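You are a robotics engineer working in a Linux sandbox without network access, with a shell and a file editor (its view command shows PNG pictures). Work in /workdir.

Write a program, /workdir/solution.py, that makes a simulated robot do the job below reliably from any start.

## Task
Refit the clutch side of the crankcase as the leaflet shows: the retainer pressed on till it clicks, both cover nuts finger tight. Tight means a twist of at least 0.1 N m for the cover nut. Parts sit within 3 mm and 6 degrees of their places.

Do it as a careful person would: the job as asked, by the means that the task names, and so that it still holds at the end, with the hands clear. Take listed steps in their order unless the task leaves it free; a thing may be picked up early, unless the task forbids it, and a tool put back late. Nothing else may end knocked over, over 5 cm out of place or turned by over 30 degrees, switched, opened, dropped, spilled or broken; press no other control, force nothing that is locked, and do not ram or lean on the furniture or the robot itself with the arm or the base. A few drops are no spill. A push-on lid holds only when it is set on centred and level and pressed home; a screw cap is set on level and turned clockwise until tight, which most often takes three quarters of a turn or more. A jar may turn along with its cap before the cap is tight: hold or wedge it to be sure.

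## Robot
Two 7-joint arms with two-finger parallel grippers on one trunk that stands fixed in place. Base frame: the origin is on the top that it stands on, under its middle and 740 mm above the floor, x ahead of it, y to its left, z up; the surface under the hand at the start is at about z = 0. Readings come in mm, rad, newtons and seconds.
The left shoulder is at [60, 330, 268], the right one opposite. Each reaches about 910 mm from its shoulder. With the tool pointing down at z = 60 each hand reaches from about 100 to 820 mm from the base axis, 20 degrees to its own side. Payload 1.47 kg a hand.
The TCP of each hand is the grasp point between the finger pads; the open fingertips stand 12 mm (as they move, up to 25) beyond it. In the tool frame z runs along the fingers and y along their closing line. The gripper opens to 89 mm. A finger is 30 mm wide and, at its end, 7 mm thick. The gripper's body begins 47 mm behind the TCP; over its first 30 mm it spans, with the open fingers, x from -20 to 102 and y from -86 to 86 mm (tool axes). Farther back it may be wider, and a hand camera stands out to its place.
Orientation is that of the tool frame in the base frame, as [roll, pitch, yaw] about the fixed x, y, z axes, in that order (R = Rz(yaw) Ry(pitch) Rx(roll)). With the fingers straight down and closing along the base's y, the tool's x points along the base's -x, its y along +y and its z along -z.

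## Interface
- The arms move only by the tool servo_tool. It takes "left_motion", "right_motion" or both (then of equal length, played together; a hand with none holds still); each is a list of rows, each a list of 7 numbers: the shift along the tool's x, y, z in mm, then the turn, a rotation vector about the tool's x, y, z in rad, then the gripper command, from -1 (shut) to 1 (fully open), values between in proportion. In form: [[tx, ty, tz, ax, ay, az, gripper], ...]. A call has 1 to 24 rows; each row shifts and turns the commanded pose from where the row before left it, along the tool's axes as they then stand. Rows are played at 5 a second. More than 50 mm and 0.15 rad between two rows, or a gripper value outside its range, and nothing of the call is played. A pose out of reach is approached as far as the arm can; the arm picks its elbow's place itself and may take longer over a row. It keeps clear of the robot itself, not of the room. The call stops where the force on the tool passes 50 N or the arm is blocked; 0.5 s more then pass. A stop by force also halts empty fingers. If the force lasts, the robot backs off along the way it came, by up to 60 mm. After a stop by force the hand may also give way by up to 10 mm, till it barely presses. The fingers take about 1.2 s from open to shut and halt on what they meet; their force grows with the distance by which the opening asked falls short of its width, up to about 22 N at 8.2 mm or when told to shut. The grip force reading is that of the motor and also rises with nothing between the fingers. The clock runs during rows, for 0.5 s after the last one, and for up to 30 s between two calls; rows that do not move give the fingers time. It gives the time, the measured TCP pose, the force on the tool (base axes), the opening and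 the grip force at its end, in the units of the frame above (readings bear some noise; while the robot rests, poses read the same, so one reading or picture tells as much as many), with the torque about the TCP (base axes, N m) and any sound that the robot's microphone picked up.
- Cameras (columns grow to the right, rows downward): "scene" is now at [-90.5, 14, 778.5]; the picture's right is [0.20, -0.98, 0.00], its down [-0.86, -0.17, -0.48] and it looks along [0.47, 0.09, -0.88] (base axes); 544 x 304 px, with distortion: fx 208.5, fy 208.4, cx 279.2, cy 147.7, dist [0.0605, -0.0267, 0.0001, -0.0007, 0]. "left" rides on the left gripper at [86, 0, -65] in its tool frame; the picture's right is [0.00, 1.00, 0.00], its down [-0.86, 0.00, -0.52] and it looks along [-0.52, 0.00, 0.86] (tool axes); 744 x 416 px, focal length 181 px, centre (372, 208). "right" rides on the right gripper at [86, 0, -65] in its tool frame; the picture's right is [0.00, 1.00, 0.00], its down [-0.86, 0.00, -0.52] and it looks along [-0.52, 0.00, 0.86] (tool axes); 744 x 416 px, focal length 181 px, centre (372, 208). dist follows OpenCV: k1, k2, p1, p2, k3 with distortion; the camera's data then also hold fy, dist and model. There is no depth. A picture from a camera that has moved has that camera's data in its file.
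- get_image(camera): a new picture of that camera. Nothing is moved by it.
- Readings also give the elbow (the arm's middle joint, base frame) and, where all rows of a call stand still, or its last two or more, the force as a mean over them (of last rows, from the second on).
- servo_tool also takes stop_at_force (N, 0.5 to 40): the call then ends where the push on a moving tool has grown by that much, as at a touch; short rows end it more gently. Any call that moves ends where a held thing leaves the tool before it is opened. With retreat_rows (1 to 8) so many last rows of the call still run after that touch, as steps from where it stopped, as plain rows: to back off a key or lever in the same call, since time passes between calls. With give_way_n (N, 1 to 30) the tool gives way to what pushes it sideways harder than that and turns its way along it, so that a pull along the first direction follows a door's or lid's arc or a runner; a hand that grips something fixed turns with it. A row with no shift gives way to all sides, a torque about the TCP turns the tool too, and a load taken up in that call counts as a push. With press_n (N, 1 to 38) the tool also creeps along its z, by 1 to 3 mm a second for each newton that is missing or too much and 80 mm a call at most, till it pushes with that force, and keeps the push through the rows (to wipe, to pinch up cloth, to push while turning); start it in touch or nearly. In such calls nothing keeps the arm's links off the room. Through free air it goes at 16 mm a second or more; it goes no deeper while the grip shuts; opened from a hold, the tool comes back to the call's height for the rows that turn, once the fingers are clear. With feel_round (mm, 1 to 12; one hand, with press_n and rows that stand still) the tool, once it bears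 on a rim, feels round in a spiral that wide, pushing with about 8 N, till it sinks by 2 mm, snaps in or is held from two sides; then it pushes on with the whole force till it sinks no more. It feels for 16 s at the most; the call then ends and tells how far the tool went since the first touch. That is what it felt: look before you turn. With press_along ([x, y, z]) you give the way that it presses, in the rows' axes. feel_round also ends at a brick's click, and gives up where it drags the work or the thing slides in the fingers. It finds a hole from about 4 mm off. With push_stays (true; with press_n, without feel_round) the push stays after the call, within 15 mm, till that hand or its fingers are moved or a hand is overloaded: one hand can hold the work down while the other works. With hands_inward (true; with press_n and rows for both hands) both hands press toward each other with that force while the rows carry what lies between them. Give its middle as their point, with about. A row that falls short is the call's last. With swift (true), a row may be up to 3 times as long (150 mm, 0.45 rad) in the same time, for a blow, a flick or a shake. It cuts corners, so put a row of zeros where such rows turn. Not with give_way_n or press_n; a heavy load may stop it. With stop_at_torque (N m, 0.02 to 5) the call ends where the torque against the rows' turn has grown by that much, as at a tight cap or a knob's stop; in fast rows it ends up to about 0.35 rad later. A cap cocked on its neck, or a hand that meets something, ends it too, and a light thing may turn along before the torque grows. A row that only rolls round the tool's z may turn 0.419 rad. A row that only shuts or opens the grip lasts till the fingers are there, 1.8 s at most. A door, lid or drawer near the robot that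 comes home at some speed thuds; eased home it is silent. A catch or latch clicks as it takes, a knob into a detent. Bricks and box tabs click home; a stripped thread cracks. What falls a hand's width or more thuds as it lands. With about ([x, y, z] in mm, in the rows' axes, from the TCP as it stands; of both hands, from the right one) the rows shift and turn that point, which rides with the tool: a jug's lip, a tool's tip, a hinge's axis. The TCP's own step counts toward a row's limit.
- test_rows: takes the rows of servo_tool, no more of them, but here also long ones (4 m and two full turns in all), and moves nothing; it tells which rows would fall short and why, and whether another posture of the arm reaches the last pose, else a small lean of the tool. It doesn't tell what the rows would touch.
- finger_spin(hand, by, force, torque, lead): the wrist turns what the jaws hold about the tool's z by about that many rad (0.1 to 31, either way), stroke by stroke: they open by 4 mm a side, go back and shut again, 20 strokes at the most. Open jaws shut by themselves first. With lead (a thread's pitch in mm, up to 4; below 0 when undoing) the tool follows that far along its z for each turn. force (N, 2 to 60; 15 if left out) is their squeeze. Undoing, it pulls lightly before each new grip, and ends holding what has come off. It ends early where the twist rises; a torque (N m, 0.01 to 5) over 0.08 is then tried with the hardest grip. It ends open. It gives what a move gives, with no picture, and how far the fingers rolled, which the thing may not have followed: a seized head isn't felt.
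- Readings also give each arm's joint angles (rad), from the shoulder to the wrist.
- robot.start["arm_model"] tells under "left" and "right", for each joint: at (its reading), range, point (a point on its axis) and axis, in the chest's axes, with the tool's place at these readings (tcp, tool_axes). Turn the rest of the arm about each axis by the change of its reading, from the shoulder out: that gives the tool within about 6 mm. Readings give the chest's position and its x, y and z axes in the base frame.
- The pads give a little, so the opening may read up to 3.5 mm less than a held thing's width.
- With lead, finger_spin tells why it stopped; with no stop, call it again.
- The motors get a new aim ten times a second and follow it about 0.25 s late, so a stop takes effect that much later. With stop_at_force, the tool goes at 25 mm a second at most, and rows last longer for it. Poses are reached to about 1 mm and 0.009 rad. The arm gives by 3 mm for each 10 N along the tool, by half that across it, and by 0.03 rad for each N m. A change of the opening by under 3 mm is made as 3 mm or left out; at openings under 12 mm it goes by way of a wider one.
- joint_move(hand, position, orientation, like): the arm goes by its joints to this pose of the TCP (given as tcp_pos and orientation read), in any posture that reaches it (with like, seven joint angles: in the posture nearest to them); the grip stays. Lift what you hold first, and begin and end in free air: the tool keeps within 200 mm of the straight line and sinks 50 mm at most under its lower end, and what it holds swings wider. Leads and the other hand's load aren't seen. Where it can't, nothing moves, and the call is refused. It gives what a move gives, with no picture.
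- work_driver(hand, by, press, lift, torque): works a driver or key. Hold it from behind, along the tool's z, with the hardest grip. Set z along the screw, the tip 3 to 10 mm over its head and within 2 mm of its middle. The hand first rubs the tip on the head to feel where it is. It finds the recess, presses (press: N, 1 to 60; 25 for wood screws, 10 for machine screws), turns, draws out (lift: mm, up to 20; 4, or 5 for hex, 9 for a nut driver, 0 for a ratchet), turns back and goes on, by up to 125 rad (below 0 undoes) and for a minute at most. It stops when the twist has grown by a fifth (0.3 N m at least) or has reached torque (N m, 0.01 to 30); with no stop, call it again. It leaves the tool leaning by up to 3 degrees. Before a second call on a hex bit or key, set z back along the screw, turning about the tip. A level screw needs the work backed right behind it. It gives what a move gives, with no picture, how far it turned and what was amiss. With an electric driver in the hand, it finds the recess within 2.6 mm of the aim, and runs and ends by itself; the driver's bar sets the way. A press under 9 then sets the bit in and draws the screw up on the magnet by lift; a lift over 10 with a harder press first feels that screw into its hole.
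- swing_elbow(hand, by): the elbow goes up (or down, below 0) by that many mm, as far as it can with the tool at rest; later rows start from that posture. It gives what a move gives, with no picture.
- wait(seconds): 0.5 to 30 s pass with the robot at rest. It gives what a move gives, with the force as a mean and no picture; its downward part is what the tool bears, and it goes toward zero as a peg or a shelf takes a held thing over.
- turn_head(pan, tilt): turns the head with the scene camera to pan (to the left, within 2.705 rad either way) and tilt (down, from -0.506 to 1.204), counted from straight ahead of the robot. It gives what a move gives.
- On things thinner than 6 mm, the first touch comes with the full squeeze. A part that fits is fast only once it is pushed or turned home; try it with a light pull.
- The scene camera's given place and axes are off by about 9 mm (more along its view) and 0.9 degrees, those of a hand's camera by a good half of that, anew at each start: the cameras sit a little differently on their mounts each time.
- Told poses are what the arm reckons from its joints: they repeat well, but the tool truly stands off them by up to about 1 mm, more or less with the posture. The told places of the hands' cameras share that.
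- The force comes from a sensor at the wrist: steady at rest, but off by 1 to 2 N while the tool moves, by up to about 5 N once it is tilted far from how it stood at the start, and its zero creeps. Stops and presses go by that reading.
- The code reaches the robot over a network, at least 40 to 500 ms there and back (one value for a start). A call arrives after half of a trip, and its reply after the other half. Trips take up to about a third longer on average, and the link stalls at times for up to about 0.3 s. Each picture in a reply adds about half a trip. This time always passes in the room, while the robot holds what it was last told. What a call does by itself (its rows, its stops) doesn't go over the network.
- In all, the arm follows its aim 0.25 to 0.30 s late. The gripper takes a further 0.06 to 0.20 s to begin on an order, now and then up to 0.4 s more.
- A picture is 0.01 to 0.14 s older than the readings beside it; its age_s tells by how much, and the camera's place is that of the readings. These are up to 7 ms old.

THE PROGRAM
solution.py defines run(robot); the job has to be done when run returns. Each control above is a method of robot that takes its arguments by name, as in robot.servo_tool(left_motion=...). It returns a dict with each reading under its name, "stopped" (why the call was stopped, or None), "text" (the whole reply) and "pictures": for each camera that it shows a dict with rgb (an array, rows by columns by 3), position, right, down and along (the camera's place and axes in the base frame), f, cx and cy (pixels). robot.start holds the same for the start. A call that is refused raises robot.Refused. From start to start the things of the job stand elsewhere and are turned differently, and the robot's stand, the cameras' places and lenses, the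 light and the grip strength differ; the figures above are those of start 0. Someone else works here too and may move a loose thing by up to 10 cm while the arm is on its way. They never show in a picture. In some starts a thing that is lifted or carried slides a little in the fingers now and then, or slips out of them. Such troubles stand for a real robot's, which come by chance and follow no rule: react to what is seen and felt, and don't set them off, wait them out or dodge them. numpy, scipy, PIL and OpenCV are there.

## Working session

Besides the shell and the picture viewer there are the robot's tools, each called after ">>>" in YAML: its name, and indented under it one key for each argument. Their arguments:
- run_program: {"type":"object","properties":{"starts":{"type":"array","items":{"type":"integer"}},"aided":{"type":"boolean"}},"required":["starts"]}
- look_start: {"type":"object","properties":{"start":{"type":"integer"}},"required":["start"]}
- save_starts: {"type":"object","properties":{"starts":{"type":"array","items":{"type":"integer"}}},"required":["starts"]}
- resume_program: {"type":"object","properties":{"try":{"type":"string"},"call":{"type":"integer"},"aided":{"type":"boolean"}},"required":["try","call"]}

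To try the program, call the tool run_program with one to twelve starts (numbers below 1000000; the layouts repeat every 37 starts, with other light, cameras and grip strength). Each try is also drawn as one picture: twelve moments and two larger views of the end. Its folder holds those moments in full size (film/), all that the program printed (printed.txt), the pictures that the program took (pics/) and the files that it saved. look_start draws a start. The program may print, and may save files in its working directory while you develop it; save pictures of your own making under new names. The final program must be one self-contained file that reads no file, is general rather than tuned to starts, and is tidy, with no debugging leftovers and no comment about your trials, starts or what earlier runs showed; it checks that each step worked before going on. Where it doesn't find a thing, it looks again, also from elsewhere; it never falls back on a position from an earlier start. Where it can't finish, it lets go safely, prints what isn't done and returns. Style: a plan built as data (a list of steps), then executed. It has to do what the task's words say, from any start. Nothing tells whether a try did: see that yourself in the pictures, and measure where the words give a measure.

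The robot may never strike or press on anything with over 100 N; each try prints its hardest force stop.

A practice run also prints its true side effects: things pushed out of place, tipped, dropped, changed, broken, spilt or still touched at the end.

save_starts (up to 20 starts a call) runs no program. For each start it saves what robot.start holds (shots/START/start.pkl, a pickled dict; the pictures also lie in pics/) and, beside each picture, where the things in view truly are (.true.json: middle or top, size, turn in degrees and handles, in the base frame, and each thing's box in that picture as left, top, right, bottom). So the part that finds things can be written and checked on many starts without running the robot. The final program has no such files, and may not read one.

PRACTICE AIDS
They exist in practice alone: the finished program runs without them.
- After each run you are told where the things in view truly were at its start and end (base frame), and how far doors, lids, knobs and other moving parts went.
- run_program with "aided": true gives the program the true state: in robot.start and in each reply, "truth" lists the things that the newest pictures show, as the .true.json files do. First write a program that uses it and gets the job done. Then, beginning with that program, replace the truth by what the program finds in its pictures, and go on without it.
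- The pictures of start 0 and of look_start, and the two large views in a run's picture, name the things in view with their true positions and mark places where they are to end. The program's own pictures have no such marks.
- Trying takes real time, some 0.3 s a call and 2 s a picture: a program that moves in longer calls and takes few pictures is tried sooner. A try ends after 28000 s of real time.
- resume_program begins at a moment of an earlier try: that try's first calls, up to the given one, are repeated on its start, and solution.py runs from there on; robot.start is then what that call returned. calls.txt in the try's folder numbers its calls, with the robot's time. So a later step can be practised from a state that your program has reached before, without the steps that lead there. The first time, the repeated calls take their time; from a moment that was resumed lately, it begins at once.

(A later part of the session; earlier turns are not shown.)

```bash
cd /workdir/dev; cat p5_room.py p6_look.py
```

```text
from p4_hand import *
#---
# ---------------------------------------------------------------- keeping clear

CELL, CORNER, CELLS = 2.0, np.array([-400.0, -1200.0]), (800, 1200)
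MARGINS = (2, 5, 10, 15, 22)                 # by which obstacles are widened, level by level
LOWEST_FLIGHT, TOO_TALL = 42.0, 400.0


def finger_points(opening):
    profile = ((0, 0), (3.5, 0), (7, 0), (7, 8), (12, 17), (12, 28), (20, 38), (0, 10), (0, 22))
    return np.array([(x, side * (opening / 2 + out), tip_reach(opening) - back)
                     for x in np.linspace(-15, 15, 9) for side in (1, -1) for out, back in profile])


def body_points(opening):
    half, tip = opening / 2, tip_reach(opening)
    links = [(x, side * (half + out), tip - back) for x in (-16, 0, 16) for side in (1, -1)
             for out, back in ((12, 46), (26, 54), (36, 62))]
    body = [(x, y, z) for xs, z in (((-20, 0, 20), -46), ((-38, 38), -76), ((-38, 38), -125))
            for x in xs for y in np.linspace(-54, 54, 7)]
    camera = [(x, y, z) for x, z in ((44, -47), (64, -47), (84, -47), (102, -47), (106, -70), (106, -95))
              for y in (-26, -9, 9, 26)]
    wrist = [(x, y, z) for x, y in polygon(48, 8) for z in (-170, -215, -260)]
    return np.array(links + body + camera + wrist)


def carry_all(poses, points):
    return points @ poses[:, :3, :3].transpose(0, 2, 1) + poses[:, None, :3, 3]


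class Room:
    """What stands where on the bench, kept as maps of height."""

    def __init__(self, things=()):
        self.things, self._maps = dict(things), {}

    def put(self, name, shape, pose):
        self.things[name], self._maps = (shape, pose), {}

    def remove(self, name):
        if self.things.pop(name, None):
            self._maps = {}

    def map(self, level):
        if None not in self._maps:
            solids = [carry(pose, [(*corner, z) for corner in corners for z in (foot, top)])
                      for shape, pose in self.things.values() for corners, foot, top in shape.solids]
            heights = self._maps[None] = np.zeros(CELLS, np.float32)
            for points in sorted(solids, key=lambda points: points[:, 2].max()):
                hull = cv2.convexHull(np.round((points[:, 1::-1] - CORNER[::-1]) / CELL * 16).astype(np.int32))
                cv2.fillConvexPoly(heights, hull, float(points[:, 2].max()), shift=4)
        if level not in self._maps:
            self._maps[level] = cv2.dilate(self._maps[None], disc(MARGINS[level] / CELL))
        return self._maps[level]

    def height(self, points, level=None):
        cell = np.clip(np.rint((points[..., :2] - CORNER) / CELL).astype(int), 0, np.subtract(CELLS, 1))
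        return self.map(level)[cell[..., 0], cell[..., 1]]

    def gap(self, points, level):
        return (points[..., 2] - self.height(points, level)).min(-1)

    def headroom(self, hand, poses, opening, level, wide):
        """How far the hand could sink from each pose before it meets something: the fingers
        with the margin of one level, the rest of the hand and its arm with a wider one."""
        wrist = hand.wrist(poses)[:, None]
        centres = wrist + np.linspace(0, 0.6, 5)[:, None] * (hand.shoulder - wrist)
        ball = np.r_[np.c_[polygon(45, 8), np.full(8, -25)], [(0, 0, -50)]]
        arm = (centres[:, :, None] + ball).reshape(len(poses), 5 * len(ball), 3)
        bulk = np.concatenate([carry_all(poses, body_points(opening)), arm], 1)
        return np.minimum(self.gap(carry_all(poses, finger_points(opening)), level), self.gap(bulk, wide) - 2)

    def effort(self, hand, poses, openings, least):
        """How hard it is to work at each pose: infinite with less than the least headroom."""
        efforts = hand.strain(poses)
        for some in np.array_split(np.flatnonzero(np.isfinite(efforts)), len(poses) // 400 + 1):
            tight, roomy = (np.min([self.headroom(hand, poses[some], opening, *levels) for opening in openings], 0)
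                            for levels in ((0, 1), (1, 3)))
            efforts[some] += np.where(tight > least, np.clip(-roomy / 4, 0, 1.2) + np.maximum(-tight / 5, 0), np.inf)
        return efforts

    def lift_for(self, hand, poses, opening):
        """How much higher each pose has to be to be passed through at speed."""
        points = finger_points(opening)
        gap = self.headroom(hand, poses, opening, 3, 4)
        if hand.load:
            outline = carry(hand.load.held, hand.load.part.hull)
            gap = np.minimum(gap, self.gap(carry_all(poses, outline), 4))
            points = np.vstack([points, outline])
        return np.maximum(np.maximum(16 - gap, LOWEST_FLIGHT - carry_all(poses, points)[..., 2].min(1)), 0)

    def route(self, hand, end, opening=None):
        """Poses that lead up, across and down to `end`, no higher than need be."""
        openings = {hand.opening, hand.opening if opening is None else opening}
        turn = np.copysign(1.6, hand.to_arm(hand.pose)[3] + hand.to_arm(end)[3])
        for tuck in (None, (180,), (175, turn), (175, -turn)):
            poses = hand.swing(hand.pose, end, tuck)
            lift = np.max([self.lift_for(hand, poses, each) for each in openings], 0)
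            if lift.max() < TOO_TALL:
                break
        else:
            return None
        way = np.r_[0, np.cumsum(norm(np.diff(poses[:, :2, 3], axis=0)) + 8)]
        poses[:, 2, 3] = (poses[:, 2, 3] + lift - 0.6 * np.maximum(np.abs(way - way[:, None]) - 20, 0)).max(1)
        corners = [hand.pose, *poses, end]
        return [pose for a, b in zip(corners, corners[1:]) if np.abs(a - b).max() > 1e-6
                for pose in straight(a, b, 40.0 if abs(a[2, 3] - b[2, 3]) < 30 else 30.0)] or [end]

    def travel(self, hand, end, opening=None, rest=1):
        """Goes to a pose in free air; the fingers take the new opening on the way."""
        route = self.route(hand, end, opening)
        if opening is not None:
            hand.asked = min(opening, FULL_OPENING)
        if route is None:
            raise Mishap("no way leads there")
        if not hand.play(route, rest):
            raise Mishap(hand.reply["stopped"] or "a pose was out of reach")
        if rest:
            hand.raise_elbow()
        if hand.wound_up():
            log("  wound", hand.joints, hand.to_arm(hand.pose))  #dbg
            raise Mishap("the arm is wound up")


def disc(radius):
    ticks = np.arange(-int(radius), int(radius) + 1)
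    return (np.hypot(ticks, ticks[:, None]) <= radius + 0.3).astype(np.uint8)
from p5_room import *
#---
# ---------------------------------------------------------------- where to look from

def camera_at(place, yaw, lean):
    tool = pointing_down((0, 0, 0), yaw, lean)
    return shifted(tool, place - (tool @ MOUNT)[:3, 3])


def look_from(hand, room, poses, costs):
    """A picture from the cheapest of the poses to which the arm can follow the route."""
    opening = None if hand.load else FULL_OPENING
    for k in np.argsort(costs)[:12]:
        if np.isfinite(costs[k]) and hand.can_follow(room.route(hand, poses[k], opening)):
            room.travel(hand, poses[k], opening, rest=2)
            return hand.look()
    return None


def overview(hand, room, spot, height):
    """A picture from high over a spot, or from as near to that as the arm comes."""
    out = (spot - hand.shoulder) * (1, 1, 0)
    choices = np.array([(by, lean) for by in np.arange(-240, 321, 40) for lean in (0.3, 0, -0.25)])
    poses = np.array([camera_at(spot + by * out / norm(out) + UP * height, heading(out), lean) for by, lean in choices])
    poses[:, 2, 3] += room.lift_for(hand, poses, FULL_OPENING)
    return look_from(hand, room, poses, np.abs(choices[:, 0]) / 120 - choices[:, 1] + 2 * hand.strain(poses))


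def close_up(hand, room, target, earlier=(), height=115.0):
    """A near picture of a point, from another side than the earlier ones."""
    bearing = heading(target - hand.shoulder)
    poses = np.array([camera_at(target + (back * np.cos(yaw), back * np.sin(yaw), height), yaw, lean)
                      for yaw in bearing + np.radians(np.arange(-140, 141, 20))
                      for lean in (0, 0.3, 0.6, -0.3) for back in (-50, -15, 30, 75, 120, 170)])
    opening = hand.opening if hand.load else FULL_OPENING
    poses[:, 2, 3] += room.lift_for(hand, poses, opening)
    cameras = poses @ MOUNT
    rays = target - cameras[:, :3, 3]
    below = np.arctan2((rays * cameras[:, :3, 1]).sum(1), (rays * cameras[:, :3, 2]).sum(1))
    sight = target - np.linspace(0.1, 1, 40)[:, None] * rays[:, None]
    cost = (norm(rays) / 60 + hand.strain(poses) + 3 * (room.gap(sight, 1) < 0)
            + norm(poses[:, :3, 3] - hand.pose[:3, 3]) / 900 + norm(poses[:, :3, 0] - hand.pose[:3, 0]) / 8)
    cost[(below < -0.62) | (below > (0.0 if hand.load else 0.45))] = np.inf
    for shot in earlier:
        seen = target - shot.camera[:3, 3]
        cost += 7 * np.maximum(0.7 - norm(rays / norm(rays)[:, None] - seen / norm(seen)), 0)
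    return look_from(hand, room, poses, cost)
```

```bash
cd /workdir/dev; cat p2_shapes.py p3_vision.py
```

```text
from p1_geom import *
#---
# Shades of an edge: the outline's inside is DARK or LIGHT against its outside. Twice that
# marks an edge that shows only against the background, not against its own side face.
DARK, LIGHT = 1, -1
STUDS = (70.0, 110.0)
BASE_PLATE = mirrored([(180, 70), (-90, 70)])
DECK = mirrored([(145, 36), (36.5, 55.7), (-43, 55.7), (-65.8, 30.8)])
PAD = mirrored([(137.9, 23.6), (48.4, 30.5)])
LEDGE = mirrored([(-49.9, 28.9), (-64.2, 28.9)])
BOLTS = [(x, y) for x in (-78, 168) for y in (-58, 58)]
COVER_OUTLINE = np.array([(135, -20.1), (135, 20.1), (25.2, 44.2), (-63.1, 50.2),
                          (-63.1, -23.9), (-37.1, -48), (15, -48)])
SIDE_PLATE = mirrored([(44.9, 20), (-43, 28)])
PAGE, PAGE_LEAN = rectangle(-210, 210, 0, 297), np.radians(60)


def crankcase():
    """Origin on the bench under the crankshaft, x toward the studs."""
    shape = Shape(3.5)
    shape.block(BASE_PLATE, 1, 7).outline(BASE_PLATE, 7, 2 * DARK, 2).outline(BASE_PLATE, 1, DARK, 2)
    shape.block(DECK, 7, 50.7).outline(DECK, 50.7, 2 * LIGHT, 10)
    shape.block(PAD, 51, 69.3).outline(PAD, 69.3, gap=6)
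    shape.block(LEDGE, 51, 70.8).outline(LEDGE, 70.8, gap=2)
    shape.outline(rectangle(57.2, 94.9, 12.1, 15.3), 70.1, DARK, 0.5)
    for at in BOLTS:
        shape.circle(8.1, 9.2, at, LIGHT, 14)
    for at in ((-45, -42), (-45, 44), (42, -44), (42, 45)):
        shape.circle(3.3, 54.8, at, DARK, 12)
    for start in np.arange(3) * 2 * np.pi / 3:
        shape.circle(26.8, 63.2, dark=DARK, count=14, arc=(start + 0.25, start + 1.84))
        shape.circle(16.7, 63.6, dark=DARK, count=7, arc=(start + 0.4, start + 1.7))
    shape.rod(26.7, 51, 63.2, flanks=False).rod(5.9, 66, 79).rod(3.8, 79, 84.2, flanks=False)
    for x in STUDS:
        shape.rod(3.6, 72, 84, (x, 0)).rod(3.9, 87, 102.5, (x, 0))
    return shape


def crankcase_bulk():
    """All of the crankcase that a finger could meet."""
    shape = Shape(1).block(BASE_PLATE, 0, 8).block((DECK - (40, 0)) * (1.01, 1.04) + (40, 0), 8, 52)
    shape.block(PAD, 52, 70).block(LEDGE, 52, 72).block(rectangle(79, 104, -61, -40), 15, 43)
    for at in BOLTS:
        shape.rod(8, 8, 14, at, False)
    for x in STUDS:
        shape.rod(4, 70, 103, (x, 0), False)
    return shape.rod(27, 52, 63, flanks=False).rod(12, 52, 66, flanks=False).rod(6, 66, 85, flanks=False)


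def leaflet_bulk():
    """Origin under the middle of the page's lower edge, y toward the back."""
    shape = Shape(1)
    for front in np.arange(0, 150, 6.0):
        shape.block(rectangle(-211, 211, front - 2, 195), 0, min(8 + (front + 6) * np.tan(PAGE_LEAN), 266))
    return shape


def needle_bearing():
    shape = Shape(1.4).rod(7.6, 0, 13.9)
    return shape.circle(7.85, 13.8, dark=LIGHT).circle(6.1, 13.8, dark=DARK).circle(7.8, 0).circle(5.95, 0)


def clutch_drum():
    shape = Shape(2.0).rod(29.9, 0, 13.8).circle(28.9, 13.8).circle(29.9, 0, dark=DARK)
    shape.rod(10.3, 13.8, 25, flanks=False).circle(8.2, 25, dark=DARK, count=30)
    for angle in np.arange(6) * np.pi / 3:
        spline = carry(frame(turn=UP * angle), [(10.9, -0.8, 0), (12.7, -0.8, 0), (12.7, 0.8, 0), (10.9, 0.8, 0)])
        shape.circle(10.4, 25, dark=LIGHT, count=4, arc=(angle + 0.25, angle + 0.8))
        for a, b in zip(spline[:-1, :2], spline[1:, :2]):
            shape.line(a, b, 25, LIGHT)
    return shape


def rim_sprocket():
    shape = Shape(1.6).rod(18, 0, 8.8, solid=False).circle(18, 8.3, dark=2 * DARK).circle(18, 1, dark=DARK)
    for angle in np.arange(6) * np.pi / 3:
        turn = frame(turn=UP * angle)[:2, :2].T
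        bore = np.array([(13.3, -2.9), (13.3, 2.9), (11.7, 2.6), (8.1, 8.8), (9.2, 10.1)]) @ turn
        shape.block(np.array([(13.3, -2.9), (17.6, -3.8), (17.6, 3.8), (13.3, 2.9)]) @ turn, 0, 8.5)
        shape.block(np.array([(11.7, 2.6), (17.6, 3.8), (15.6, 9), (12.1, 13.3), (8.1, 8.8)]) @ turn, 0, 8.5)
        for a, b in zip(bore, bore[1:]):
            shape.line(b, a, 8.5, 2 * DARK).line(b, a, 0.2, DARK)
    return shape


def retainer():
    shape = Shape(1.6).rod(12.5, 0, 1.2, flanks=False).circle(12.5, 1.2).circle(4.2, 0, count=20)
    return shape.rod(7.4, 1.2, 9.6).circle(7.1, 9.6).circle(7.5, 1.2)


def side_plate():
    shape = Shape(2.5).block(SIDE_PLATE, 0, 2).outline(SIDE_PLATE, 2, gap=5)
    return shape.circle(4.2, 2, (-20, 0), count=14).circle(4.2, 2, (20, 0), count=14)


def sprocket_cover():
    """Origin under the middle of the boss."""
    shape = Shape(3.5).block(COVER_OUTLINE, 0, 22.5).outline(COVER_OUTLINE, 22.5, gap=5).outline(COVER_OUTLINE, 0, gap=5)
    shape.rod(25.1, 22.5, 33.4, flanks=False).circle(25.1, 33.4).circle(17.8, 34.6, dark=DARK)
    for x in STUDS:
        shape.circle(4.25, 22.5, (x, 0), DARK, 14)
    return shape


def cover_nut():
    head = polygon(7.1, 6, phase=np.pi / 6)
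    shape = Shape(1.2).rod(8.3, 0, 1.2, flanks=False).circle(8.3, 1.2, dark=LIGHT)
    for corner in head:
        shape.post(corner, 3, 10)
    shape.block(head, 1.2, 11.8).outline(head, 11.8, LIGHT, 0.6)
    return shape.circle(3.85, 11.8, dark=DARK).circle(3.85, 0).circle(8.3, 0, count=20)
from p2_shapes import *
#---
# ---------------------------------------------------------------- pictures

MOUNT = frame((86.1, 0, -64.8), Rotation.from_euler("xyz", (-0.5436, 0, np.pi / 2)).as_matrix())


def tip_reach(opening):
    """How far the fingertips stand beyond the TCP at this opening."""
    return float(np.sqrt(55.0 ** 2 - (opening / 2 - 8.5) ** 2) - 29.6)


def gripper_shape(opening):
    """Fingers, links and body in the tool's frame, as far as the camera sees them."""
    shape, tip, half = Shape(1), tip_reach(opening), opening / 2
    for side in (1, -1):
        for wide, outer, back, front in ((15, 7, 17, 0), (15, 12, 38, 17), (16, 20, 50, 38), (16, 36, 80, 50)):
            y = sorted((side * (half - 0.5), side * (half + outer)))
            shape.block([(wide, y[0]), (wide, y[1]), (-wide, y[1]), (-wide, y[0])], tip - back, tip - front + 0.5)
    return shape.block(mirrored([(20, 60), (-20, 60)]), -150, -44)


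class Shot:
    """A hand camera's picture. `hand.eye` corrects the camera's told place on its mount."""

    def __init__(self, hand, picture, opening):
        self.hand, self.focal = hand, picture["f"]
        self.centre = np.array([picture["cx"], picture["cy"]]) - 0.5
        axes = np.array([picture["right"], picture["down"], picture["along"]]).T
        self.told = frame(picture["position"], Rotation.from_matrix(axes).as_matrix())
        self.tool = self.told @ inverse(MOUNT)
        self.rgb = np.asarray(picture["rgb"], np.float32)
        self.size = np.array(self.rgb.shape[1::-1])
        self.gripper = gripper_shape(opening)
        self.screens = []                    # shapes, with their poses, that may be in the way

    @property
    def camera(self):
        return self.told @ self.hand.eye

    def pixels(self, points, camera=None):
        local = carry(inverse(self.camera if camera is None else camera), points)
        return local[..., :2] / np.maximum(local[..., 2:], 1.0) * self.focal + self.centre

    def tints(self, points):
        """Green against red, green against blue and brightness, as logarithms, less `hand.grey`."""
        pixels = self.pixels(points)
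        light = np.log(sample(self.rgb, pixels.reshape(len(pixels), -1, 2)).reshape(points.shape) + 12)
        return light @ np.array([(-1, 0, 1 / 3), (1, 1, 1 / 3), (0, -1, 1 / 3)], np.float32) - self.hand.grey

    def open_to(self, points, of=None):
        """Which points (of some shape) are in the picture with nothing else in front of them."""
        pixels, eye = self.pixels(points), self.camera[:3, 3]
        free = ((pixels > 3) & (pixels < self.size - 4)).all(-1)
        for shape, pose in [(self.gripper, self.tool)] + self.screens:
            if shape is not of:
                into = inverse(pose)
                free[free] = ~shape.hides(carry(into, points[free]), carry(into, eye))
        return free

    def edges(self, shape, pose):
        """The edges in view: points in the shape's frame, inward normals in the picture, shades."""
        rows = shape.seen_from(carry(inverse(pose), self.camera[:3, 3]))
        rows = rows[self.open_to(carry(pose, rows[:, :3]), shape)]
        along = self.pixels(carry(pose, rows[:, :3] + 0.1 * rows[:, 3:6])) - self.pixels(carry(pose, rows[:, :3]))
        along /= norm(along)[:, None] + 1e-9
        from_above = (self.camera[:3, 3] - carry(pose, rows[:, :3])) @ pose[:3, 2] > 0
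        return rows[:, :3], along[:, ::-1] * (1, -1), np.sign(rows[:, 6]) * from_above

    @lru_cache(maxsize=9)
    def field(self, blur):
        """Per pixel: the direction of the edge there (as a double angle) and the way to the light."""
        smooth = cv2.GaussianBlur(np.sqrt(self.rgb + 8) * 20, (0, 0), 0.6 + 0.2 * blur)
        gx, gy = cv2.Sobel(smooth, -1, 1, 0) / 8, cv2.Sobel(smooth, -1, 0, 1) / 8
        xx, yy, xy = (gx * gx).mean(2), (gy * gy).mean(2), (gx * gy).mean(2)
        power = xx + yy + 16
        field = np.dstack([(xx - yy) / power, 2 * xy / power, gx.mean(2) / power ** 0.5, gy.mean(2) / power ** 0.5])
        return cv2.GaussianBlur(field, (0, 0), blur) if blur else field

    def nearest_edges(self, pixels, normals, shades, span):
        """Offset along each normal to the best edge within `span` pixels, and its strength."""
        steps = np.arange(-span - 1.5, span + 1.6, 0.5)
        line = pixels[:, None] + steps[:, None] * normals[:, None]
        aside = (normals[:, ::-1] * (-0.7, 0.7))[:, None]
        profile = sum(sample(self.rgb, line + k * aside, cv2.INTER_CUBIC) for k in (-1, 0, 1)) / 3
        slope, steps = profile[:, 2:] - profile[:, :-2], steps[1:-1]
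        size = np.sqrt((slope ** 2).mean(2))
        wrong = shades[:, None] * slope.mean(2) > 0.5 * size
        peaks = (size[:, 1:-1] >= size[:, 2:]) & (size[:, 1:-1] > size[:, :-2]) & ~wrong[:, 1:-1]
        merit = peaks * size[:, 1:-1] * np.exp(-(steps[1:-1] / span) ** 2)
        best, row = merit.argmax(1) + 1, np.arange(len(pixels))
        before, peak, after = (size[row, best + k] for k in (-1, 0, 1))
        offset = steps[best] + 0.25 * (before - after) / np.minimum(before - 2 * peak + after, -1e-6)
        return np.clip(offset, -span - 1, span + 1), np.clip((peak - 3) / 14, 0, 1) * (merit.max(1) > 0)


def sample(image, pixels, how=cv2.INTER_LINEAR):
    return cv2.remap(image, np.asarray(pixels, np.float32), None, how)


def agreement(shape, pose, shots, shifts=((0, 0, 0),), blur=0):
    """For each shift of the pose, how well the shape's edges agree with the pictures (up to 1).
    Edges of all directions count alike, so that mere stripes agree with nothing."""
    total, count = np.zeros(len(shifts)), 0.1 * len(shape.edges)
    for shot in shots:
        points, normals, shades = shot.edges(shape, pose)
        if len(points):
            into = inverse(shot.camera)
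            x, y, z = (np.float32(carry(into @ pose, points).T[:, None])
                       + np.float32(into[:3, :3] @ np.transpose(shifts))[..., None])
            scale, (cx, cy) = np.float32(shot.focal) / np.maximum(z, 1), np.float32(shot.centre)
            field = cv2.remap(shot.field(blur), x * scale + cx, y * scale + cy, cv2.INTER_LINEAR)
            (nx, ny), lined = normals.T, np.where(shades != 0, 0.6, 1)[:, None]
            ways = np.c_[nx * nx - ny * ny, 2 * nx * ny]
            weights = np.exp(-1.6 * ways @ ways.mean(0))
            expected = np.c_[lined * ways, -0.4 * shades[:, None] * normals] * (weights / weights.mean())[:, None]
            total += field.reshape(len(shifts), -1) @ np.float32(expected.ravel())
            count += len(points)
    return total / count


def square_of_shifts(half, step):
    ticks = np.arange(-round(half / step), round(half / step) + 1) * step
    return np.array([(x, y, 0.0) for x in ticks for y in ticks])


def best_match(shape, poses, shots, shifts, blur, keep=1):
    """The poses that agree best with the pictures, each at its best shift."""
    found = []
    for pose in poses:
        scores = agreement(shape, pose, shots, shifts, blur)
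        found.append((scores.max(), shifted(pose, shifts[scores.argmax()])))
    return sorted(found, key=lambda match: -match[0])[:keep]


def adjust(shape, shots, place, spread, spans):
    """Least squares on the edges. place(x) gives the shape's pose and the cameras' poses for
    the unknowns x, which are expected to be zero to within `spread`."""
    spread = np.asarray(spread, float)
    free, x = np.flatnonzero(spread), np.zeros(len(spread))
    for span in spans:
        pose, cameras = place(x)
        targets = []
        for k, shot in enumerate(shots):
            points, normals, shades = shot.edges(shape, pose)
            if len(points):
                pixels = shot.pixels(carry(pose, points), cameras[k])
                offset, weight = shot.nearest_edges(pixels, normals, shades, span)
                targets.append((k, points, normals, (pixels * normals).sum(1) + offset, weight))
        if not targets:
            break

        def misses(x):
            pose, cameras = place(x)
            return np.concatenate([(shots[k].pixels(carry(pose, points), cameras[k]) * normals).sum(1) - aim
                                   for k, points, normals, aim, _ in targets])

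        strength, miss = np.concatenate([target[4] for target in targets]), misses(x)
        slopes = np.array([misses(x + 0.01 * spread * (np.arange(len(x)) == k)) - miss for k in free]).T / 0.01
        step = np.zeros(len(free))
        for _ in range(3):
            weight = strength / (1 + ((miss + slopes @ step) / (0.3 * span)) ** 2)
            step = -np.linalg.solve(slopes.T @ (slopes * weight[:, None]) + np.eye(len(free)),
                                    slopes.T @ (weight * miss) + x[free] / spread[free])
        x[free] += step * spread[free]
    return x


def refine(shape, pose, shots, spread, spans=(2.5, 2, 1.5, 1.5)):
    """The pose fitted to the pictures; `spread` bounds its shifts and turns in base axes."""
    cameras = [shot.camera for shot in shots]
    return nudged(pose, adjust(shape, shots, lambda x: (nudged(pose, x), cameras), spread, spans))


# ---------------------------------------------------------------- the crankcase

CASE = crankcase()


def top_view(shot, xs, ys, z):
    """The picture laid on the level z, and where it shows that level."""
    points = np.dstack(np.meshgrid(xs, ys, indexing="ij") + (np.full((len(xs), len(ys)), z),))
    pixels = shot.pixels(points)
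    return sample(shot.rgb, pixels), ((pixels > 2) & (pixels < shot.size - 3)).all(-1)


def find_crankcase(shot):
    """Score and pose of the best match, tried at each dark disc on grey."""
    xs, ys = np.arange(-100, 900, 3.0), np.arange(-900, 900, 3.0)
    view, seen = top_view(shot, xs, ys, 58.0)
    light = np.log(view.mean(2) + 10)
    grey = np.clip(1 - 3 * np.ptp(view, axis=2) / (view.max(2) + 10), 0, 1) * seen
    radius = 3 * np.hypot(*np.mgrid[-14:15, -14:15])
    disc, ring = ((a < radius) & (radius < b) for a, b in ((8, 24), (33, 43)))

    def mean(image, where):
        return cv2.filter2D(image, -1, where / where.sum())

    merit = (mean(light, ring) - mean(light, disc)) * mean(grey, ring) * mean(grey, disc)
    peaks = np.argwhere(merit == ndimage.maximum_filter(merit, 15))
    found = []
    for i, j in peaks[np.argsort(-merit[tuple(peaks.T)])[:5]]:
        poses = [frame((xs[i], ys[j], 0), UP * yaw) for yaw in np.radians(np.arange(0, 360, 4))]
        pose = best_match(CASE, poses, [shot], square_of_shifts(9, 3), 1.5)[0][1]
        pose = refine(CASE, pose, [shot], (10, 10, 5, 0, 0, 0.1), (3, 2, 1.5))
        found.append((agreement(CASE, pose, [shot])[0], pose))
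    return max(found, key=lambda match: match[0])


def match_crankcase(shot, near):
    """The crankcase as this one picture has it, looked for around where it is expected."""
    poses = [nudged(near, np.r_[0, 0, z, 0, 0, turn]) for z in (-8, 0, 8) for turn in (-0.025, 0, 0.025)]
    pose = best_match(CASE, poses, [shot], square_of_shifts(27, 1.8), 1.0)[0][1]
    return refine(CASE, pose, [shot], (10, 10, 8, 0.02, 0.02, 0.03), (4, 3, 2, 1.5))


def calibrate(hand, near, shots):
    """Fits the camera's place on its mount along with the crankcase, which stands on the bench."""
    near, corners = frame((*near[:2, 3], 0), UP * heading(near[:, 0])), CASE.corners()
    seen = [shot.pixels(carry(match_crankcase(shot, near), corners)) for shot in shots]
    bounds = np.r_[20, 20, 0, 0, 0, 0.05, np.repeat((6, 0.012), 3)]

    def misses(x):
        case, eye = nudged(near, x * bounds), frame(*(x * bounds)[6:].reshape(2, 3))
        off = [shot.pixels(carry(case, corners), shot.told @ eye) - aim for shot, aim in zip(shots, seen)]
        return np.r_[np.ravel(off) / 2, x]

    rough = optimize.least_squares(misses, np.zeros(12), loss="soft_l1").x * bounds

    def place(x):
        eye = frame(*(rough + x[:12])[6:].reshape(2, 3))
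        return nudged(near, rough + x[:12]), [nudged(shot.told, slack) @ eye
                                              for shot, slack in zip(shots, x[12:].reshape(-1, 6))]

    hand.eye = frame(*rough[6:].reshape(2, 3))
    slack = np.tile(np.repeat((0.3, 0.001), 3), len(shots))
    fine = rough + adjust(CASE, shots, place, np.r_[bounds, slack], (3, 2, 1.5, 1.5))[:12]
    hand.eye = frame(*fine[6:].reshape(2, 3))
    return nudged(near, fine)


# ---------------------------------------------------------------- the leaflet

PAGE_EDGES = Shape(8).block(PAGE, -4, 0).outline(PAGE, 0, LIGHT, 3)
ON_STAND = frame((0, 0, 4), (PAGE_LEAN, 0, 0))


def find_leaflet(case, shots):
    """Score and pose of the leaflet, which stands behind the crankcase and faces it."""
    poses = [case @ frame((x, y, 0), UP * yaw) @ ON_STAND for x in range(-320, 400, 80)
             for y in (160, 240, 320) for yaw in np.radians(np.arange(-21, 22, 3))]
    shifts = square_of_shifts(40, 8) @ case[:3, :3].T
    found = []
    for _, pose in best_match(PAGE_EDGES, poses, shots, shifts, 2.5, 4):
        pose = refine(PAGE_EDGES, pose, shots, (10, 10, 1, 0, 0, 0.05), (6, 4, 2))
        found.append((agreement(PAGE_EDGES, pose, shots, blur=1.0)[0], pose @ inverse(ON_STAND)))
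    return max(found, key=lambda match: match[0])


# ---------------------------------------------------------------- the bench

def tint_at(points, shots):
    """The median tint of the points, or None where too few of them are in view."""
    seen = [shot.tints(points)[shot.open_to(points)] for shot in shots]
    return np.median(np.vstack(seen), 0) if sum(map(len, seen)) > 0.2 * len(points) else None


def bench_tint(case, shots):
    return tint_at(carry(case, square_of_shifts(220, 11) * (1.6, 0.9, 0) + (50, -40, 0)), shots)


def grey_tint(case, shots):
    """The tint of the crankcase's grey deck, with the brightness of the bench."""
    deck = carry(case, [(x, y, 50) for x in range(-30, 31, 10) for y in (-42, -36, 36, 42)])
    return np.r_[tint_at(deck, shots)[:2], bench_tint(case, shots)[2]]


def find_wall(case, shots):
    """A pose on the wall behind the crankcase, where the green of the bench ends."""
    ys = np.arange(200, 900, 5.0)
    points = carry(case, np.dstack(np.meshgrid(np.arange(-600, 800, 5.0), ys, [0.0])))
    green = np.zeros(points.shape[:2], bool)
    for shot in shots:
        tint = bench_tint(case, [shot])
        if tint is not None:
            alike = norm(shot.tints(points)[..., :2] - tint[:2]) < 0.09
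            green |= ndimage.binary_opening(alike, np.ones((5, 9)))
    ends = green.sum(1) < 9
    return case @ frame((0, ys[ends.argmax() if ends.any() else -1], 0))
```

```bash
cd /workdir/dev; cat p7_find.py p8_bench.py
```

```text
from p6_look import *
#---
# ---------------------------------------------------------------- the parts

def ramp(value, zero, one):
    return np.clip((value - zero) / (one - zero), 0, 1)


def steel(tint):
    return ramp(np.hypot(tint[..., 0], tint[..., 1] + 0.02), 0.18, 0.06) * ramp(tint[..., 2], -0.9, -0.5)


def white(tint):
    return steel(tint) * ramp(tint[..., 2], -0.6, -0.2)


def black(tint):
    return ramp(tint[..., 2], -0.3, -0.7) * ramp(norm(tint[..., :2]), 0.4, 0.2)


def gold(tint):
    return ramp(tint[..., 1] + 0.6 * tint[..., 0], 0.2, 0.45)


def brass(tint):
    return ramp(tint[..., 1] - tint[..., 0], 0.1, 0.4) * ramp(tint[..., 0], -0.6, -0.4) * (1 - 0.7 * wood(tint))


def orange(tint):
    return ramp(tint[..., 0], -0.3, -0.55)


def wood(tint):
    return ramp(np.hypot(tint[..., 0] + 0.18, tint[..., 1] - 0.28), 0.16, 0.07) * ramp(tint[..., 2], -0.5, -0.2)


def ring_of(radius, z, at=(0, 0)):
    return np.c_[polygon(radius, 12, at), np.full(12, z)]


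@dataclass(eq=False)
class Part:
    name: str
    shape: Shape
    paint: Callable                          # how well a tint fits it, from 0 to 1
    core: np.ndarray                         # points inside its material
    blot: tuple                              # radii: it fills the first two, not the last two
    period: float                            # the turn after which it looks the same; 0 if round
    leans: tuple                             # tilts at which it can rest
    width: float                             # between the fingers
    flanks: tuple                            # half length, foot and top of the faces to be gripped
    skirt: tuple = (0, 0)                    # radius and top of a wider foot that is not to be gripped
    closing: tuple = ()                      # the directions that the fingers may close in; all if empty
    reach: float = 9.0                       # how far its middle may be from the middle of its blot
    ends: int = 1                            # 2 if it fits either way up

    def __post_init__(self):
        self.corners = self.shape.corners()
        low, high = self.corners.min(0), self.corners.max(0)
        self.middle, self.size = (low + high) / 2, high - low
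        self.small, self.oblong = self.size[0] < 30, self.period > 2
        grid = np.meshgrid(*(np.linspace(a, b, int(b - a) // 20 + 2) for a, b in zip(low, high)))
        self.hull = np.reshape(grid, (3, -1)).T

    def yaws(self):
        count = max(1, round(self.period / min(0.27, 4 / self.size[0] ** 0.8)))
        return np.arange(count) * self.period / count

    def resting(self, spot, turn):
        """The pose with this attitude that stands on the spot."""
        pose = frame(turn=turn)
        middle = carry(pose, self.middle)
        return shifted(pose, spot - (*middle[:2], carry(pose, self.corners)[:, 2].min()))

    def righting(self, lean):
        """The tool's lean that sets the part level, when it is held at this lean to its axis."""
        return wrap(lean - 0.28, 2 * np.pi / self.ends) + 0.28

    def attitudes(self):
        upright = [frame(turn=UP * yaw) for yaw in self.yaws()]
        leaning = [frame(turn=(*axis, 0)) for lean in self.leans if lean < 3
                   for axis in polygon(lean, 8 if np.sin(lean) < 0.6 else 16)]
        flipped = [pose @ frame(turn=(np.pi, 0, 0)) for pose in upright if np.pi in self.leans]
        return upright, leaning, flipped


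BEARING = Part("needle bearing", needle_bearing(), brass, ring_of(7, 13.5), (0, 8, 14, 20),
               0, (0.55, 1.05, np.pi / 2), 15.3, (0, 0, 14), ends=2)
DRUM = Part("clutch drum", clutch_drum(), steel, ring_of(22, 12), (0, 26, 36, 44),
            np.pi / 3, (0.22, 0.55, 0.95, 2.65, np.pi), 60, (0, 0, 14), reach=12)
SPROCKET = Part("rim sprocket", rim_sprocket(), black, ring_of(15.8, 5), (10, 18, 23, 30),
                np.pi / 3, (0.3, 0.58, 1.05, np.pi / 2), 35.5, (0, 0, 9), ends=2)
RETAINER = Part("retainer", retainer(), gold, np.r_[ring_of(5, 6), ring_of(10, 0.6)], (0, 10, 17, 24),
                0, (0.35, 0.65, 1.2, 2.1, 2.7, np.pi), 16, (0, 1.2, 10), (12.5, 1.2))
PLATE = Part("side plate", side_plate(), white, np.r_[ring_of(13, 1, (-22, 0)), ring_of(13, 1, (22, 0))],
             (0, 22, 54, 62), 2 * np.pi, (0.2, 0.42, 0.7), 50.5, (12, 0, 2), closing=(np.pi / 2,), reach=24)
COVER = Part("cover", sprocket_cover(), orange, np.r_[ring_of(33, 20), ring_of(14, 20, (90, 0))],
             (0, 30, 120, 124), 2 * np.pi, (0.12, 0.26, 0.45), 50.5, (0, 23, 34), (60, 23), (-0.5, -0.25, 0, 0.25, 0.5), 72)
NUT = Part("cover nut", cover_nut(), steel, ring_of(5.3, 11), (0, 8, 14, 20),
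           np.pi / 3, (0.35, 0.7, 1.2, 1.7, 2.5, np.pi), 13, (3, 1.2, 12), (8.5, 1.2), tuple(np.arange(3) * np.pi / 3))
PARTS = (COVER, PLATE, DRUM, SPROCKET, RETAINER, BEARING, NUT)       # the plainest to see first


def likeness(part, pose, shots):
    """How well the edges and the colour in the pictures fit the part at this pose."""
    core = carry(pose, part.core)
    paint = [fit for shot in shots for fit in part.paint(shot.tints(core))[shot.open_to(core, part.shape)]]
    return agreement(part.shape, pose, shots)[0] * min(0.3 + sum(paint) / (len(paint) + 1), 1)


def spun(part, pose, shots):
    """The pose turned about the part's own axis to where it agrees best."""
    poses = [pose @ frame(turn=UP * yaw) for yaw in part.yaws()]
    return pose if part.oblong else best_match(part.shape, poses, shots, [(0, 0, 0)], 0.6)[0][1]


def oddness(part, pose, ground):
    """What speaks against a pose: that it sinks into the ground, leans or is upside down."""
    lowest, tilt = carry(pose, part.corners)[:, 2].min(), tilt_of(pose)
    under = ground.height(carry(pose, part.core))
    sunk = max(np.median(under) - 8 * np.sin(tilt) ** 0.5, under.min()) - lowest - 2
    return 0.03 * max(sunk, 0) + 0.04 * (tilt > 0.01) + 0.07 * (tilt > 2.4)


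def places_near(part, spot, ground, reach, step):
    """Where the part's lowest point may be, on the ground or as high as the spot suggests;
    and one of these places that is near the spot and in the open."""
    foot = np.r_[spot[:2], max(spot[2] - part.middle[2], 0)]
    places = foot * (1, 1, 0) + square_of_shifts(reach, step)
    under = ground.height(places[:, None] + np.r_[ring_of(part.size[1] / 2, 0), [(0, 0, 0)]])
    levels = np.arange(max(foot[2] // 3 - 5, 0), foot[2] // 3 + 7)[:, None, None] * 3
    borne = (np.abs(levels - under - 5) < 7).any(-1) | (np.abs(levels - foot[2]) < 7)[..., 0]
    places, buried = (places + levels * UP)[borne], np.maximum(under - levels, 0).mean(-1)[borne]
    return places, places[np.argmin(norm(places - foot) + 3 * buried)]


def match_part(part, spot, shots, ground, reach):
    """Likeness and pose of the part as it best fits the pictures within reach of the spot."""
    step = max(1.5, reach / 6)
    places, start = places_near(part, spot, ground, reach, step)

    def matches(turns, keep):
        poses = [part.resting(start, turn[:3, :3]) for turn in turns]
        for _, pose in best_match(part.shape, poses, shots, places - start, 0.4 * step, keep):
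            tilt = 0.2 if abs(pose[2, 2]) < 0.999 else 0
            pose = refine(part.shape, pose, shots, (5, 5, 4, tilt, tilt, 0.2), (1.5 + 0.5 * step, 2))
            tilt = max(tilt, 0.05 * part.oblong)
            pose = refine(part.shape, spun(part, pose, shots), shots, (3, 3, 3, tilt, tilt, 0.2), (2, 1.5, 1.5))
            yield likeness(part, pose, shots) - oddness(part, pose, ground), pose

    upright, leaning, flipped = part.attitudes()
    found = list(matches(upright, 2))
    if part.oblong:
        yaws = [heading(pose[:, 0]) + turn for _, pose in found for turn in (0, np.pi)]
        leaning = [frame(turn=UP * yaw) @ lean for yaw in yaws for lean in leaning]
    return max([*found, *matches(leaning, 5), *matches(flipped, 1)], key=lambda match: match[0])


# ---------------------------------------------------------------- the bench from above

def ring_mean(image, inner, outer):
    ticks = np.arange(-(outer // 2), outer // 2 + 1) * CELL
    radius = np.hypot(ticks, ticks[:, None])
    inside = ((inner <= radius) & (radius <= outer)).astype(np.float32)
    return cv2.filter2D(image.astype(np.float32), -1, inside / inside.sum())


class TopView:
    """Pictures fused into one view from above, each spot taken from the nearest ones."""

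    def __init__(self, case, ground, green, shots):
        grid = np.meshgrid(np.arange(-620, 660, CELL), np.arange(-400, 400, CELL), [0.0], indexing="ij")
        self.points, self.shots = carry(case, np.concatenate(grid, -1)), shots
        self.points[..., 2] = ground.height(self.points)
        points = self.points + 9 * UP
        coarse, total, weights = points[2::4, 2::4], np.zeros(points.shape), np.full(points.shape[:2], 1e-9)
        for shot in shots:
            free = shot.open_to(coarse.reshape(-1, 3)).reshape(coarse.shape[:2])
            weight = ndimage.binary_erosion(free) * (250 / norm(coarse - shot.camera[:3, 3])) ** 8
            weight = cv2.resize(weight.astype(np.float32), points.shape[1::-1])
            total += shot.tints(points) * weight[..., None]
            weights += weight
        self.seen = weights > 1e-4
        self.tint = np.where(self.seen[..., None], total / weights[..., None], green).astype(np.float32)
        self.green = self.seen & (norm(self.tint[..., :2] - green[:2]) < 0.06)
        levels = np.clip(self.tint * (250, 250, 90) + 128, 0, 255).astype(np.uint8)
        self.odd = ramp(norm(levels.astype(np.float32) - cv2.medianBlur(levels, 21)), 6, 50)
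        bare, mat = np.argwhere(ndimage.binary_opening(self.green, np.ones((5, 5)))), 0 * levels[..., 0]
        if len(bare):
            cv2.fillConvexPoly(mat, cv2.convexHull(bare[:, ::-1]), 1)
        self.on_bench = ndimage.binary_erosion(mat, iterations=3)

    def boards(self):
        """The outlines of the wooden boards."""
        wooden = ndimage.binary_opening((wood(self.tint) > 0.5) & self.on_bench, np.ones((3, 3)))
        labels, count = ndimage.label(ndimage.binary_closing(wooden, np.ones((3, 3))))
        patches = [self.points[labels == k + 1][:, :2] for k in range(count)]
        return [cv2.boxPoints(cv2.minAreaRect(patch.astype(np.float32))) for patch in patches if len(patch) > 500]

    def spots(self, part, taken, ground):
        """Where the colours suggest that the part lies, the likeliest first."""
        paint = part.paint(self.tint) * (self.odd if part.small else 1)
        merit = ring_mean(paint, *part.blot[:2]) - ring_mean(paint, *part.blot[2:])
        floor = ground.height(self.points, 0)
        merit *= self.on_bench & self.seen & (taken.height(self.points, 0) < floor + 4)
        merit *= np.where(floor > 12, 0.4, 1)
        peaks = (merit == ndimage.maximum_filter(merit, part.blot[1] + 3)) & (merit > 0.08)
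        return sorted(zip(merit[peaks], self.points[peaks]), key=lambda spot: -spot[0])

    def match(self, part, spot, ground, reach):
        shots = [shot for shot in self.shots if shot.open_to(spot[None] + 10 * UP)[0]]
        shots = sorted(shots, key=lambda shot: norm(shot.camera[:3, 3] - spot))[:3]
        return match_part(part, spot, shots, ground, reach)

    def sightings(self, part, spots, ground):
        """Poses at which the part may lie near these spots, the likeliest first."""
        found = []
        for merit, spot in spots:
            score, pose = self.match(part, spot, ground, part.reach)
            found.append((merit ** 2 * score, pose))
        return [pose for rank, pose in sorted(found, key=lambda match: -match[0]) if rank > 0.002]

    def comb(self, part, around, radius, ground):
        """The best match in each tile that is not bare bench, from a spot outward."""
        reach = max(part.reach, 12)
        cells = int(2 * reach / CELL)
        cluttered = ndimage.uniform_filter(np.float32(self.on_bench & self.seen & ~self.green), cells) > 0.08
        spots = self.points[::cells, ::cells][cluttered[::cells, ::cells]]
        away = norm((spots - around)[:, :2])
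        for spot in spots[np.argsort(away)[:(away < radius).sum()]]:
            heights = ground.height(spot + square_of_shifts(reach, 3))
            while len(heights) > 8:
                level = heights.min()
                heights = heights[heights > level + 20]
                yield self.match(part, np.r_[spot[:2], level + 5 + part.middle[2]], ground, reach)
from p7_find import *
#---
# ---------------------------------------------------------------- the work place

POLE = Shape(1).rod(32, 0, 900, flanks=False).rod(55, 0, 60, flanks=False)
ARM_FOOT = Shape(1).rod(66, 0, 30, flanks=False).rod(56, 30, 190, flanks=False)
WALL = Shape(1).block(rectangle(-1500, 1500, -15, 300), 0, 2000)
SURVEY = (-350, -240, -120, 10, 140, 270, 400)       # along the crankcase's x
SURE = 0.34                                          # the likeness of a part that is really there


class Bench:
    """What is known of the work place, and the looking that keeps it up to date."""

    def __init__(self, robot):
        self.hands = [Hand(robot, name) for name in ("left", "right")]
        self.hand = self.case = self.green = self.view = None
        self.room = Room()                   # all that the hand has to keep clear of
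        self.ground = Room()                 # all that a part can lie on
        self.loose = {}                      # by step: the pose of the part that waits for it
        self.room.put("pole", POLE, np.eye(4))

    def fix(self, name, bulk, pose, screen=None):
        self.room.put(name, bulk, pose)
        self.ground.put(name, bulk, pose)
        if screen:
            self.hand.screens[name] = screen, pose

    def lay(self, step, pose):
        """Notes where the step's part lies loose; None if it is in the hand or lost."""
        self.room.remove(step)
        self.ground.remove(step)
        self.hand.screens.pop(step, None)
        self.loose.pop(step, None)
        if pose is not None:
            self.loose[step] = pose
            self.room.put(step, step.part.shape, pose)

    def find_case(self, robot):
        """Finds the crankcase, and picks the hand that is nearer to it."""
        shots = [Shot(hand, robot.start["pictures"][hand.name], hand.opening) for hand in self.hands]
        for turn in (1.2, -1.2, 0, None):
            score, self.case = max(map(find_crankcase, shots), key=lambda match: match[0])
            if score > 0.4:
                break
            if turn is None:
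                raise Mishap("the crankcase is not in sight")
            for hand in self.hands:
                hand.play(hand.swing(hand.pose, hand.from_arm([380, hand.to_arm(hand.pose)[1], 460, turn, 0, 0])), 2)
            shots = [hand.look() for hand in self.hands]
        self.hand, helper = sorted(self.hands, key=lambda hand: norm(hand.shoulder - self.case[:3, 3]))
        _, bearing, _, turn, _, _ = helper.to_arm(helper.pose)
        helper.play(helper.swing(helper.pose, helper.from_arm([230, bearing, 620, turn, 0, 0]), step=44))
        self.hand.wall = find_wall(self.case, shots)
        self.room.put("wall", WALL, self.hand.wall)
        self.room.put("case", crankcase_bulk(), self.case)
        return [shot for shot in shots if shot.hand is self.hand]

    def measure_case(self):
        """Pictures of the crankcase from three sides, which give its pose and the camera's."""
        hand, middle = self.hand, carry(self.case, (50, 0, 0))
        for height, spread in ((230, 1.9), (250, 1.5)):
            shots = []
            for turn in np.array([spread, 0, -spread]) * (np.sign(hand.to_arm(hand.pose)[3]) or 1):
                yaw = heading(middle - hand.shoulder) + turn
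                pose = camera_at(middle + (50 * np.cos(yaw), 50 * np.sin(yaw), height), yaw, 0)
                if not shots:
                    self.room.travel(hand, frame((*pose[:2, 3], hand.pose[2, 3]), pose[:3, :3]), rest=0)
                self.room.travel(hand, pose, rest=2)
                shots.append(hand.look())
            case = calibrate(hand, self.case, shots)
            log("cal", [agreement(CASE, case, [shot])[0] for shot in shots])  #dbg
            if min(agreement(CASE, case, [shot])[0] for shot in shots) > 0.45:
                self.case = case
                return shots
            hand.eye = np.eye(4)
        raise Mishap("the crankcase could not be measured")

    def get_to_know(self, robot, steps):
        """Finds the fixed things, and a likely place for each step's part."""
        first = self.find_case(robot)
        hand, shots = self.hand, self.measure_case()
        hand.grey = grey_tint(self.case, shots)
        self.green = bench_tint(self.case, shots)
        self.fix("case", crankcase_bulk(), self.case, CASE)
        leaflet = find_leaflet(self.case, shots + first)[1]
        self.room.put("leaflet", leaflet_bulk(), leaflet)
        hand.screens["leaflet"] = PAGE_EDGES, leaflet @ ON_STAND
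        hand.screens["pole"] = POLE, np.eye(4)
        for each in self.hands:
            foot = frame(each.shoulder * (1, 1, 0))
            self.room.put(each.name, ARM_FOOT, foot)
            hand.screens[each.name] = ARM_FOOT, foot
        for shot in shots:
            shot.screens = list(hand.screens.values())
        self.view = self.survey(1, shots)
        for k, outline in enumerate(self.view.boards()):
            self.fix(("board", k), Shape(1).block(outline, 0, 10), np.eye(4))
        for part in PARTS:
            waiting = [step for step in steps if step.part is part]
            most = 7 if part is NUT else 1 if part.oblong else 3
            for step, pose in zip(waiting, self.sightings(self.view, part, self.room, most)):
                self.lay(step, pose)
                log("seen", step.name, self.say(pose))  #dbg

    def say(self, pose):  #dbg
        pose = inverse(self.case) @ pose  #dbg
        return "%s tilt %.1f yaw %.1f" % (pose[:3, 3].round(1), np.degrees(tilt_of(pose)), np.degrees(heading(pose[:3, 0])))  #dbg
  #dbg
    def survey(self, side, shots=()):
        spots = [carry(self.case, (x, 110 * side * (-1) ** k, 0)) for k, x in enumerate(SURVEY)]
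        return self.look_over(spots, 270, shots)

    def look_over(self, spots, height, shots=()):
        shots = list(shots) + [overview(self.hand, self.room, spot, height) for spot in spots]
        return TopView(self.case, self.ground, self.green, [shot for shot in shots if shot])

    def sightings(self, view, part, taken, most):
        spots = [spot for spot in view.spots(part, taken, self.ground) if not self.is_fixture(part, spot[1])]
        return [pose for pose in view.sightings(part, spots[:most], self.ground)
                if not self.is_fixture(part, carry(pose, part.middle))]

    def leads(self, part, last):
        """Places to look for a part at: where it last was, near there, then anywhere."""
        def sighted(view, most):
            taken = Room({name: thing for name, thing in self.room.things.items()
                          if name not in self.loose or not name.part.small})
            return [carry(pose, part.middle) for pose in self.sightings(view, part, taken, 2 * most)[:most]]

        def combed(view, around, radius):
            support = Room({name: thing for name, thing in self.room.things.items()
                            if name in self.ground.things or name in self.loose and not name.part.small})
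            weak = []
            for score, pose in view.comb(part, around, radius, support) if part is not COVER else ():
                middle = carry(pose, part.middle)
                if score > 0.15: log("  comb", round(score, 2), self.say(pose))  #dbg
                if score > SURE and not self.is_fixture(part, middle):
                    yield middle
                elif score > 0.15 and not self.is_fixture(part, middle):
                    weak.append((score, middle))
            yield from (middle for _, middle in sorted(weak, key=lambda match: -match[0])[:2])

        most = 4 if part.small else 2
        if last is not None:
            spot = carry(last, part.middle)
            yield spot
            view = self.look_over(np.c_[polygon(75, 3, spot[:2]), np.zeros(3)], 170 + 0.4 * spot[2])
            yield from sighted(view, most // 2)
            yield from combed(view, spot, 100)
            yield from sighted(view, most)
        yield from sighted(self.view, most)
        self.view = self.survey(-1)
        yield from sighted(self.view, 2 * most)
        view = self.look_over(carry(self.case, np.c_[BASE_PLATE * (0.8, 1.3), np.zeros(4)]), 190)
        yield from combed(view, carry(self.case, (45, 0, 0)), 170)
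        self.view = self.survey(1)
        yield from sighted(self.view, 2 * most)

    def is_fixture(self, part, spot):
        """Whether what looks like a small part is a bolt head of the crankcase or a fitted nut."""
        places = [pose[:3, 3] for shape, pose in self.ground.things.values() if shape is NUT.shape]
        places += list(carry(self.case, np.c_[BOLTS, np.zeros(4)]))
        return part.small and any(norm((spot - place)[:2]) < 9 for place in places)

    def inspect(self, part, spot):
        """The part's pose and the close pictures that show it, or None if it is not at the spot."""
        shots, reach, sure = [], max(9, part.reach / 3), SURE + 0.1 * part.oblong
        score, pose = 0, None
        while len(shots) < 2 and (shot := close_up(self.hand, self.room, spot, shots, 165 if part is COVER else 115)):
            shots.append(shot)
            score, pose = match_part(part, spot, shots, self.ground, reach)
            log("  inspect", part.name, round(score, 2), round(likeness(part, pose, [shot]), 2), self.say(pose))  #dbg
            if score < 0.55 * sure or likeness(part, pose, [shot]) < 0.4 * score:
                return None
        if score < sure:
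            return None
        spot = carry(pose, part.middle)
        rivals = [other for other in PARTS if other is not part and other.small and part.small]
        if any(match_part(other, spot, shots, self.ground, 4.5)[0] > score for other in rivals):
            log("  rival")  #dbg
            return None
        return None if self.is_fixture(part, spot) else (pose, shots)

    def locate(self, step):
        """The pose of a part for the step, with the close pictures that show it."""
        part, last, empty = step.part, self.loose.get(step), []
        self.lay(step, None)
        for spot in self.leads(part, last):
            if sum(norm(spot - tried) < 8 for tried in empty) > 1:
                continue
            self.lay(step, part.resting(spot - UP * part.middle[2], np.eye(3) if last is None else last[:3, :3]))
            found = self.inspect(part, spot)
            self.lay(step, None)
            if found:
                for other, pose in list(self.loose.items()):
                    if other.part.small and norm(carry(pose, other.part.middle) - carry(found[0], part.middle)) < 10:
                        self.lay(other, last if other.part is part else None)
                self.lay(step, found[0])
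                return found
            empty.append(spot)
        self.lay(step, last)
        raise Lost(f"the {part.name} is nowhere to be seen")
```

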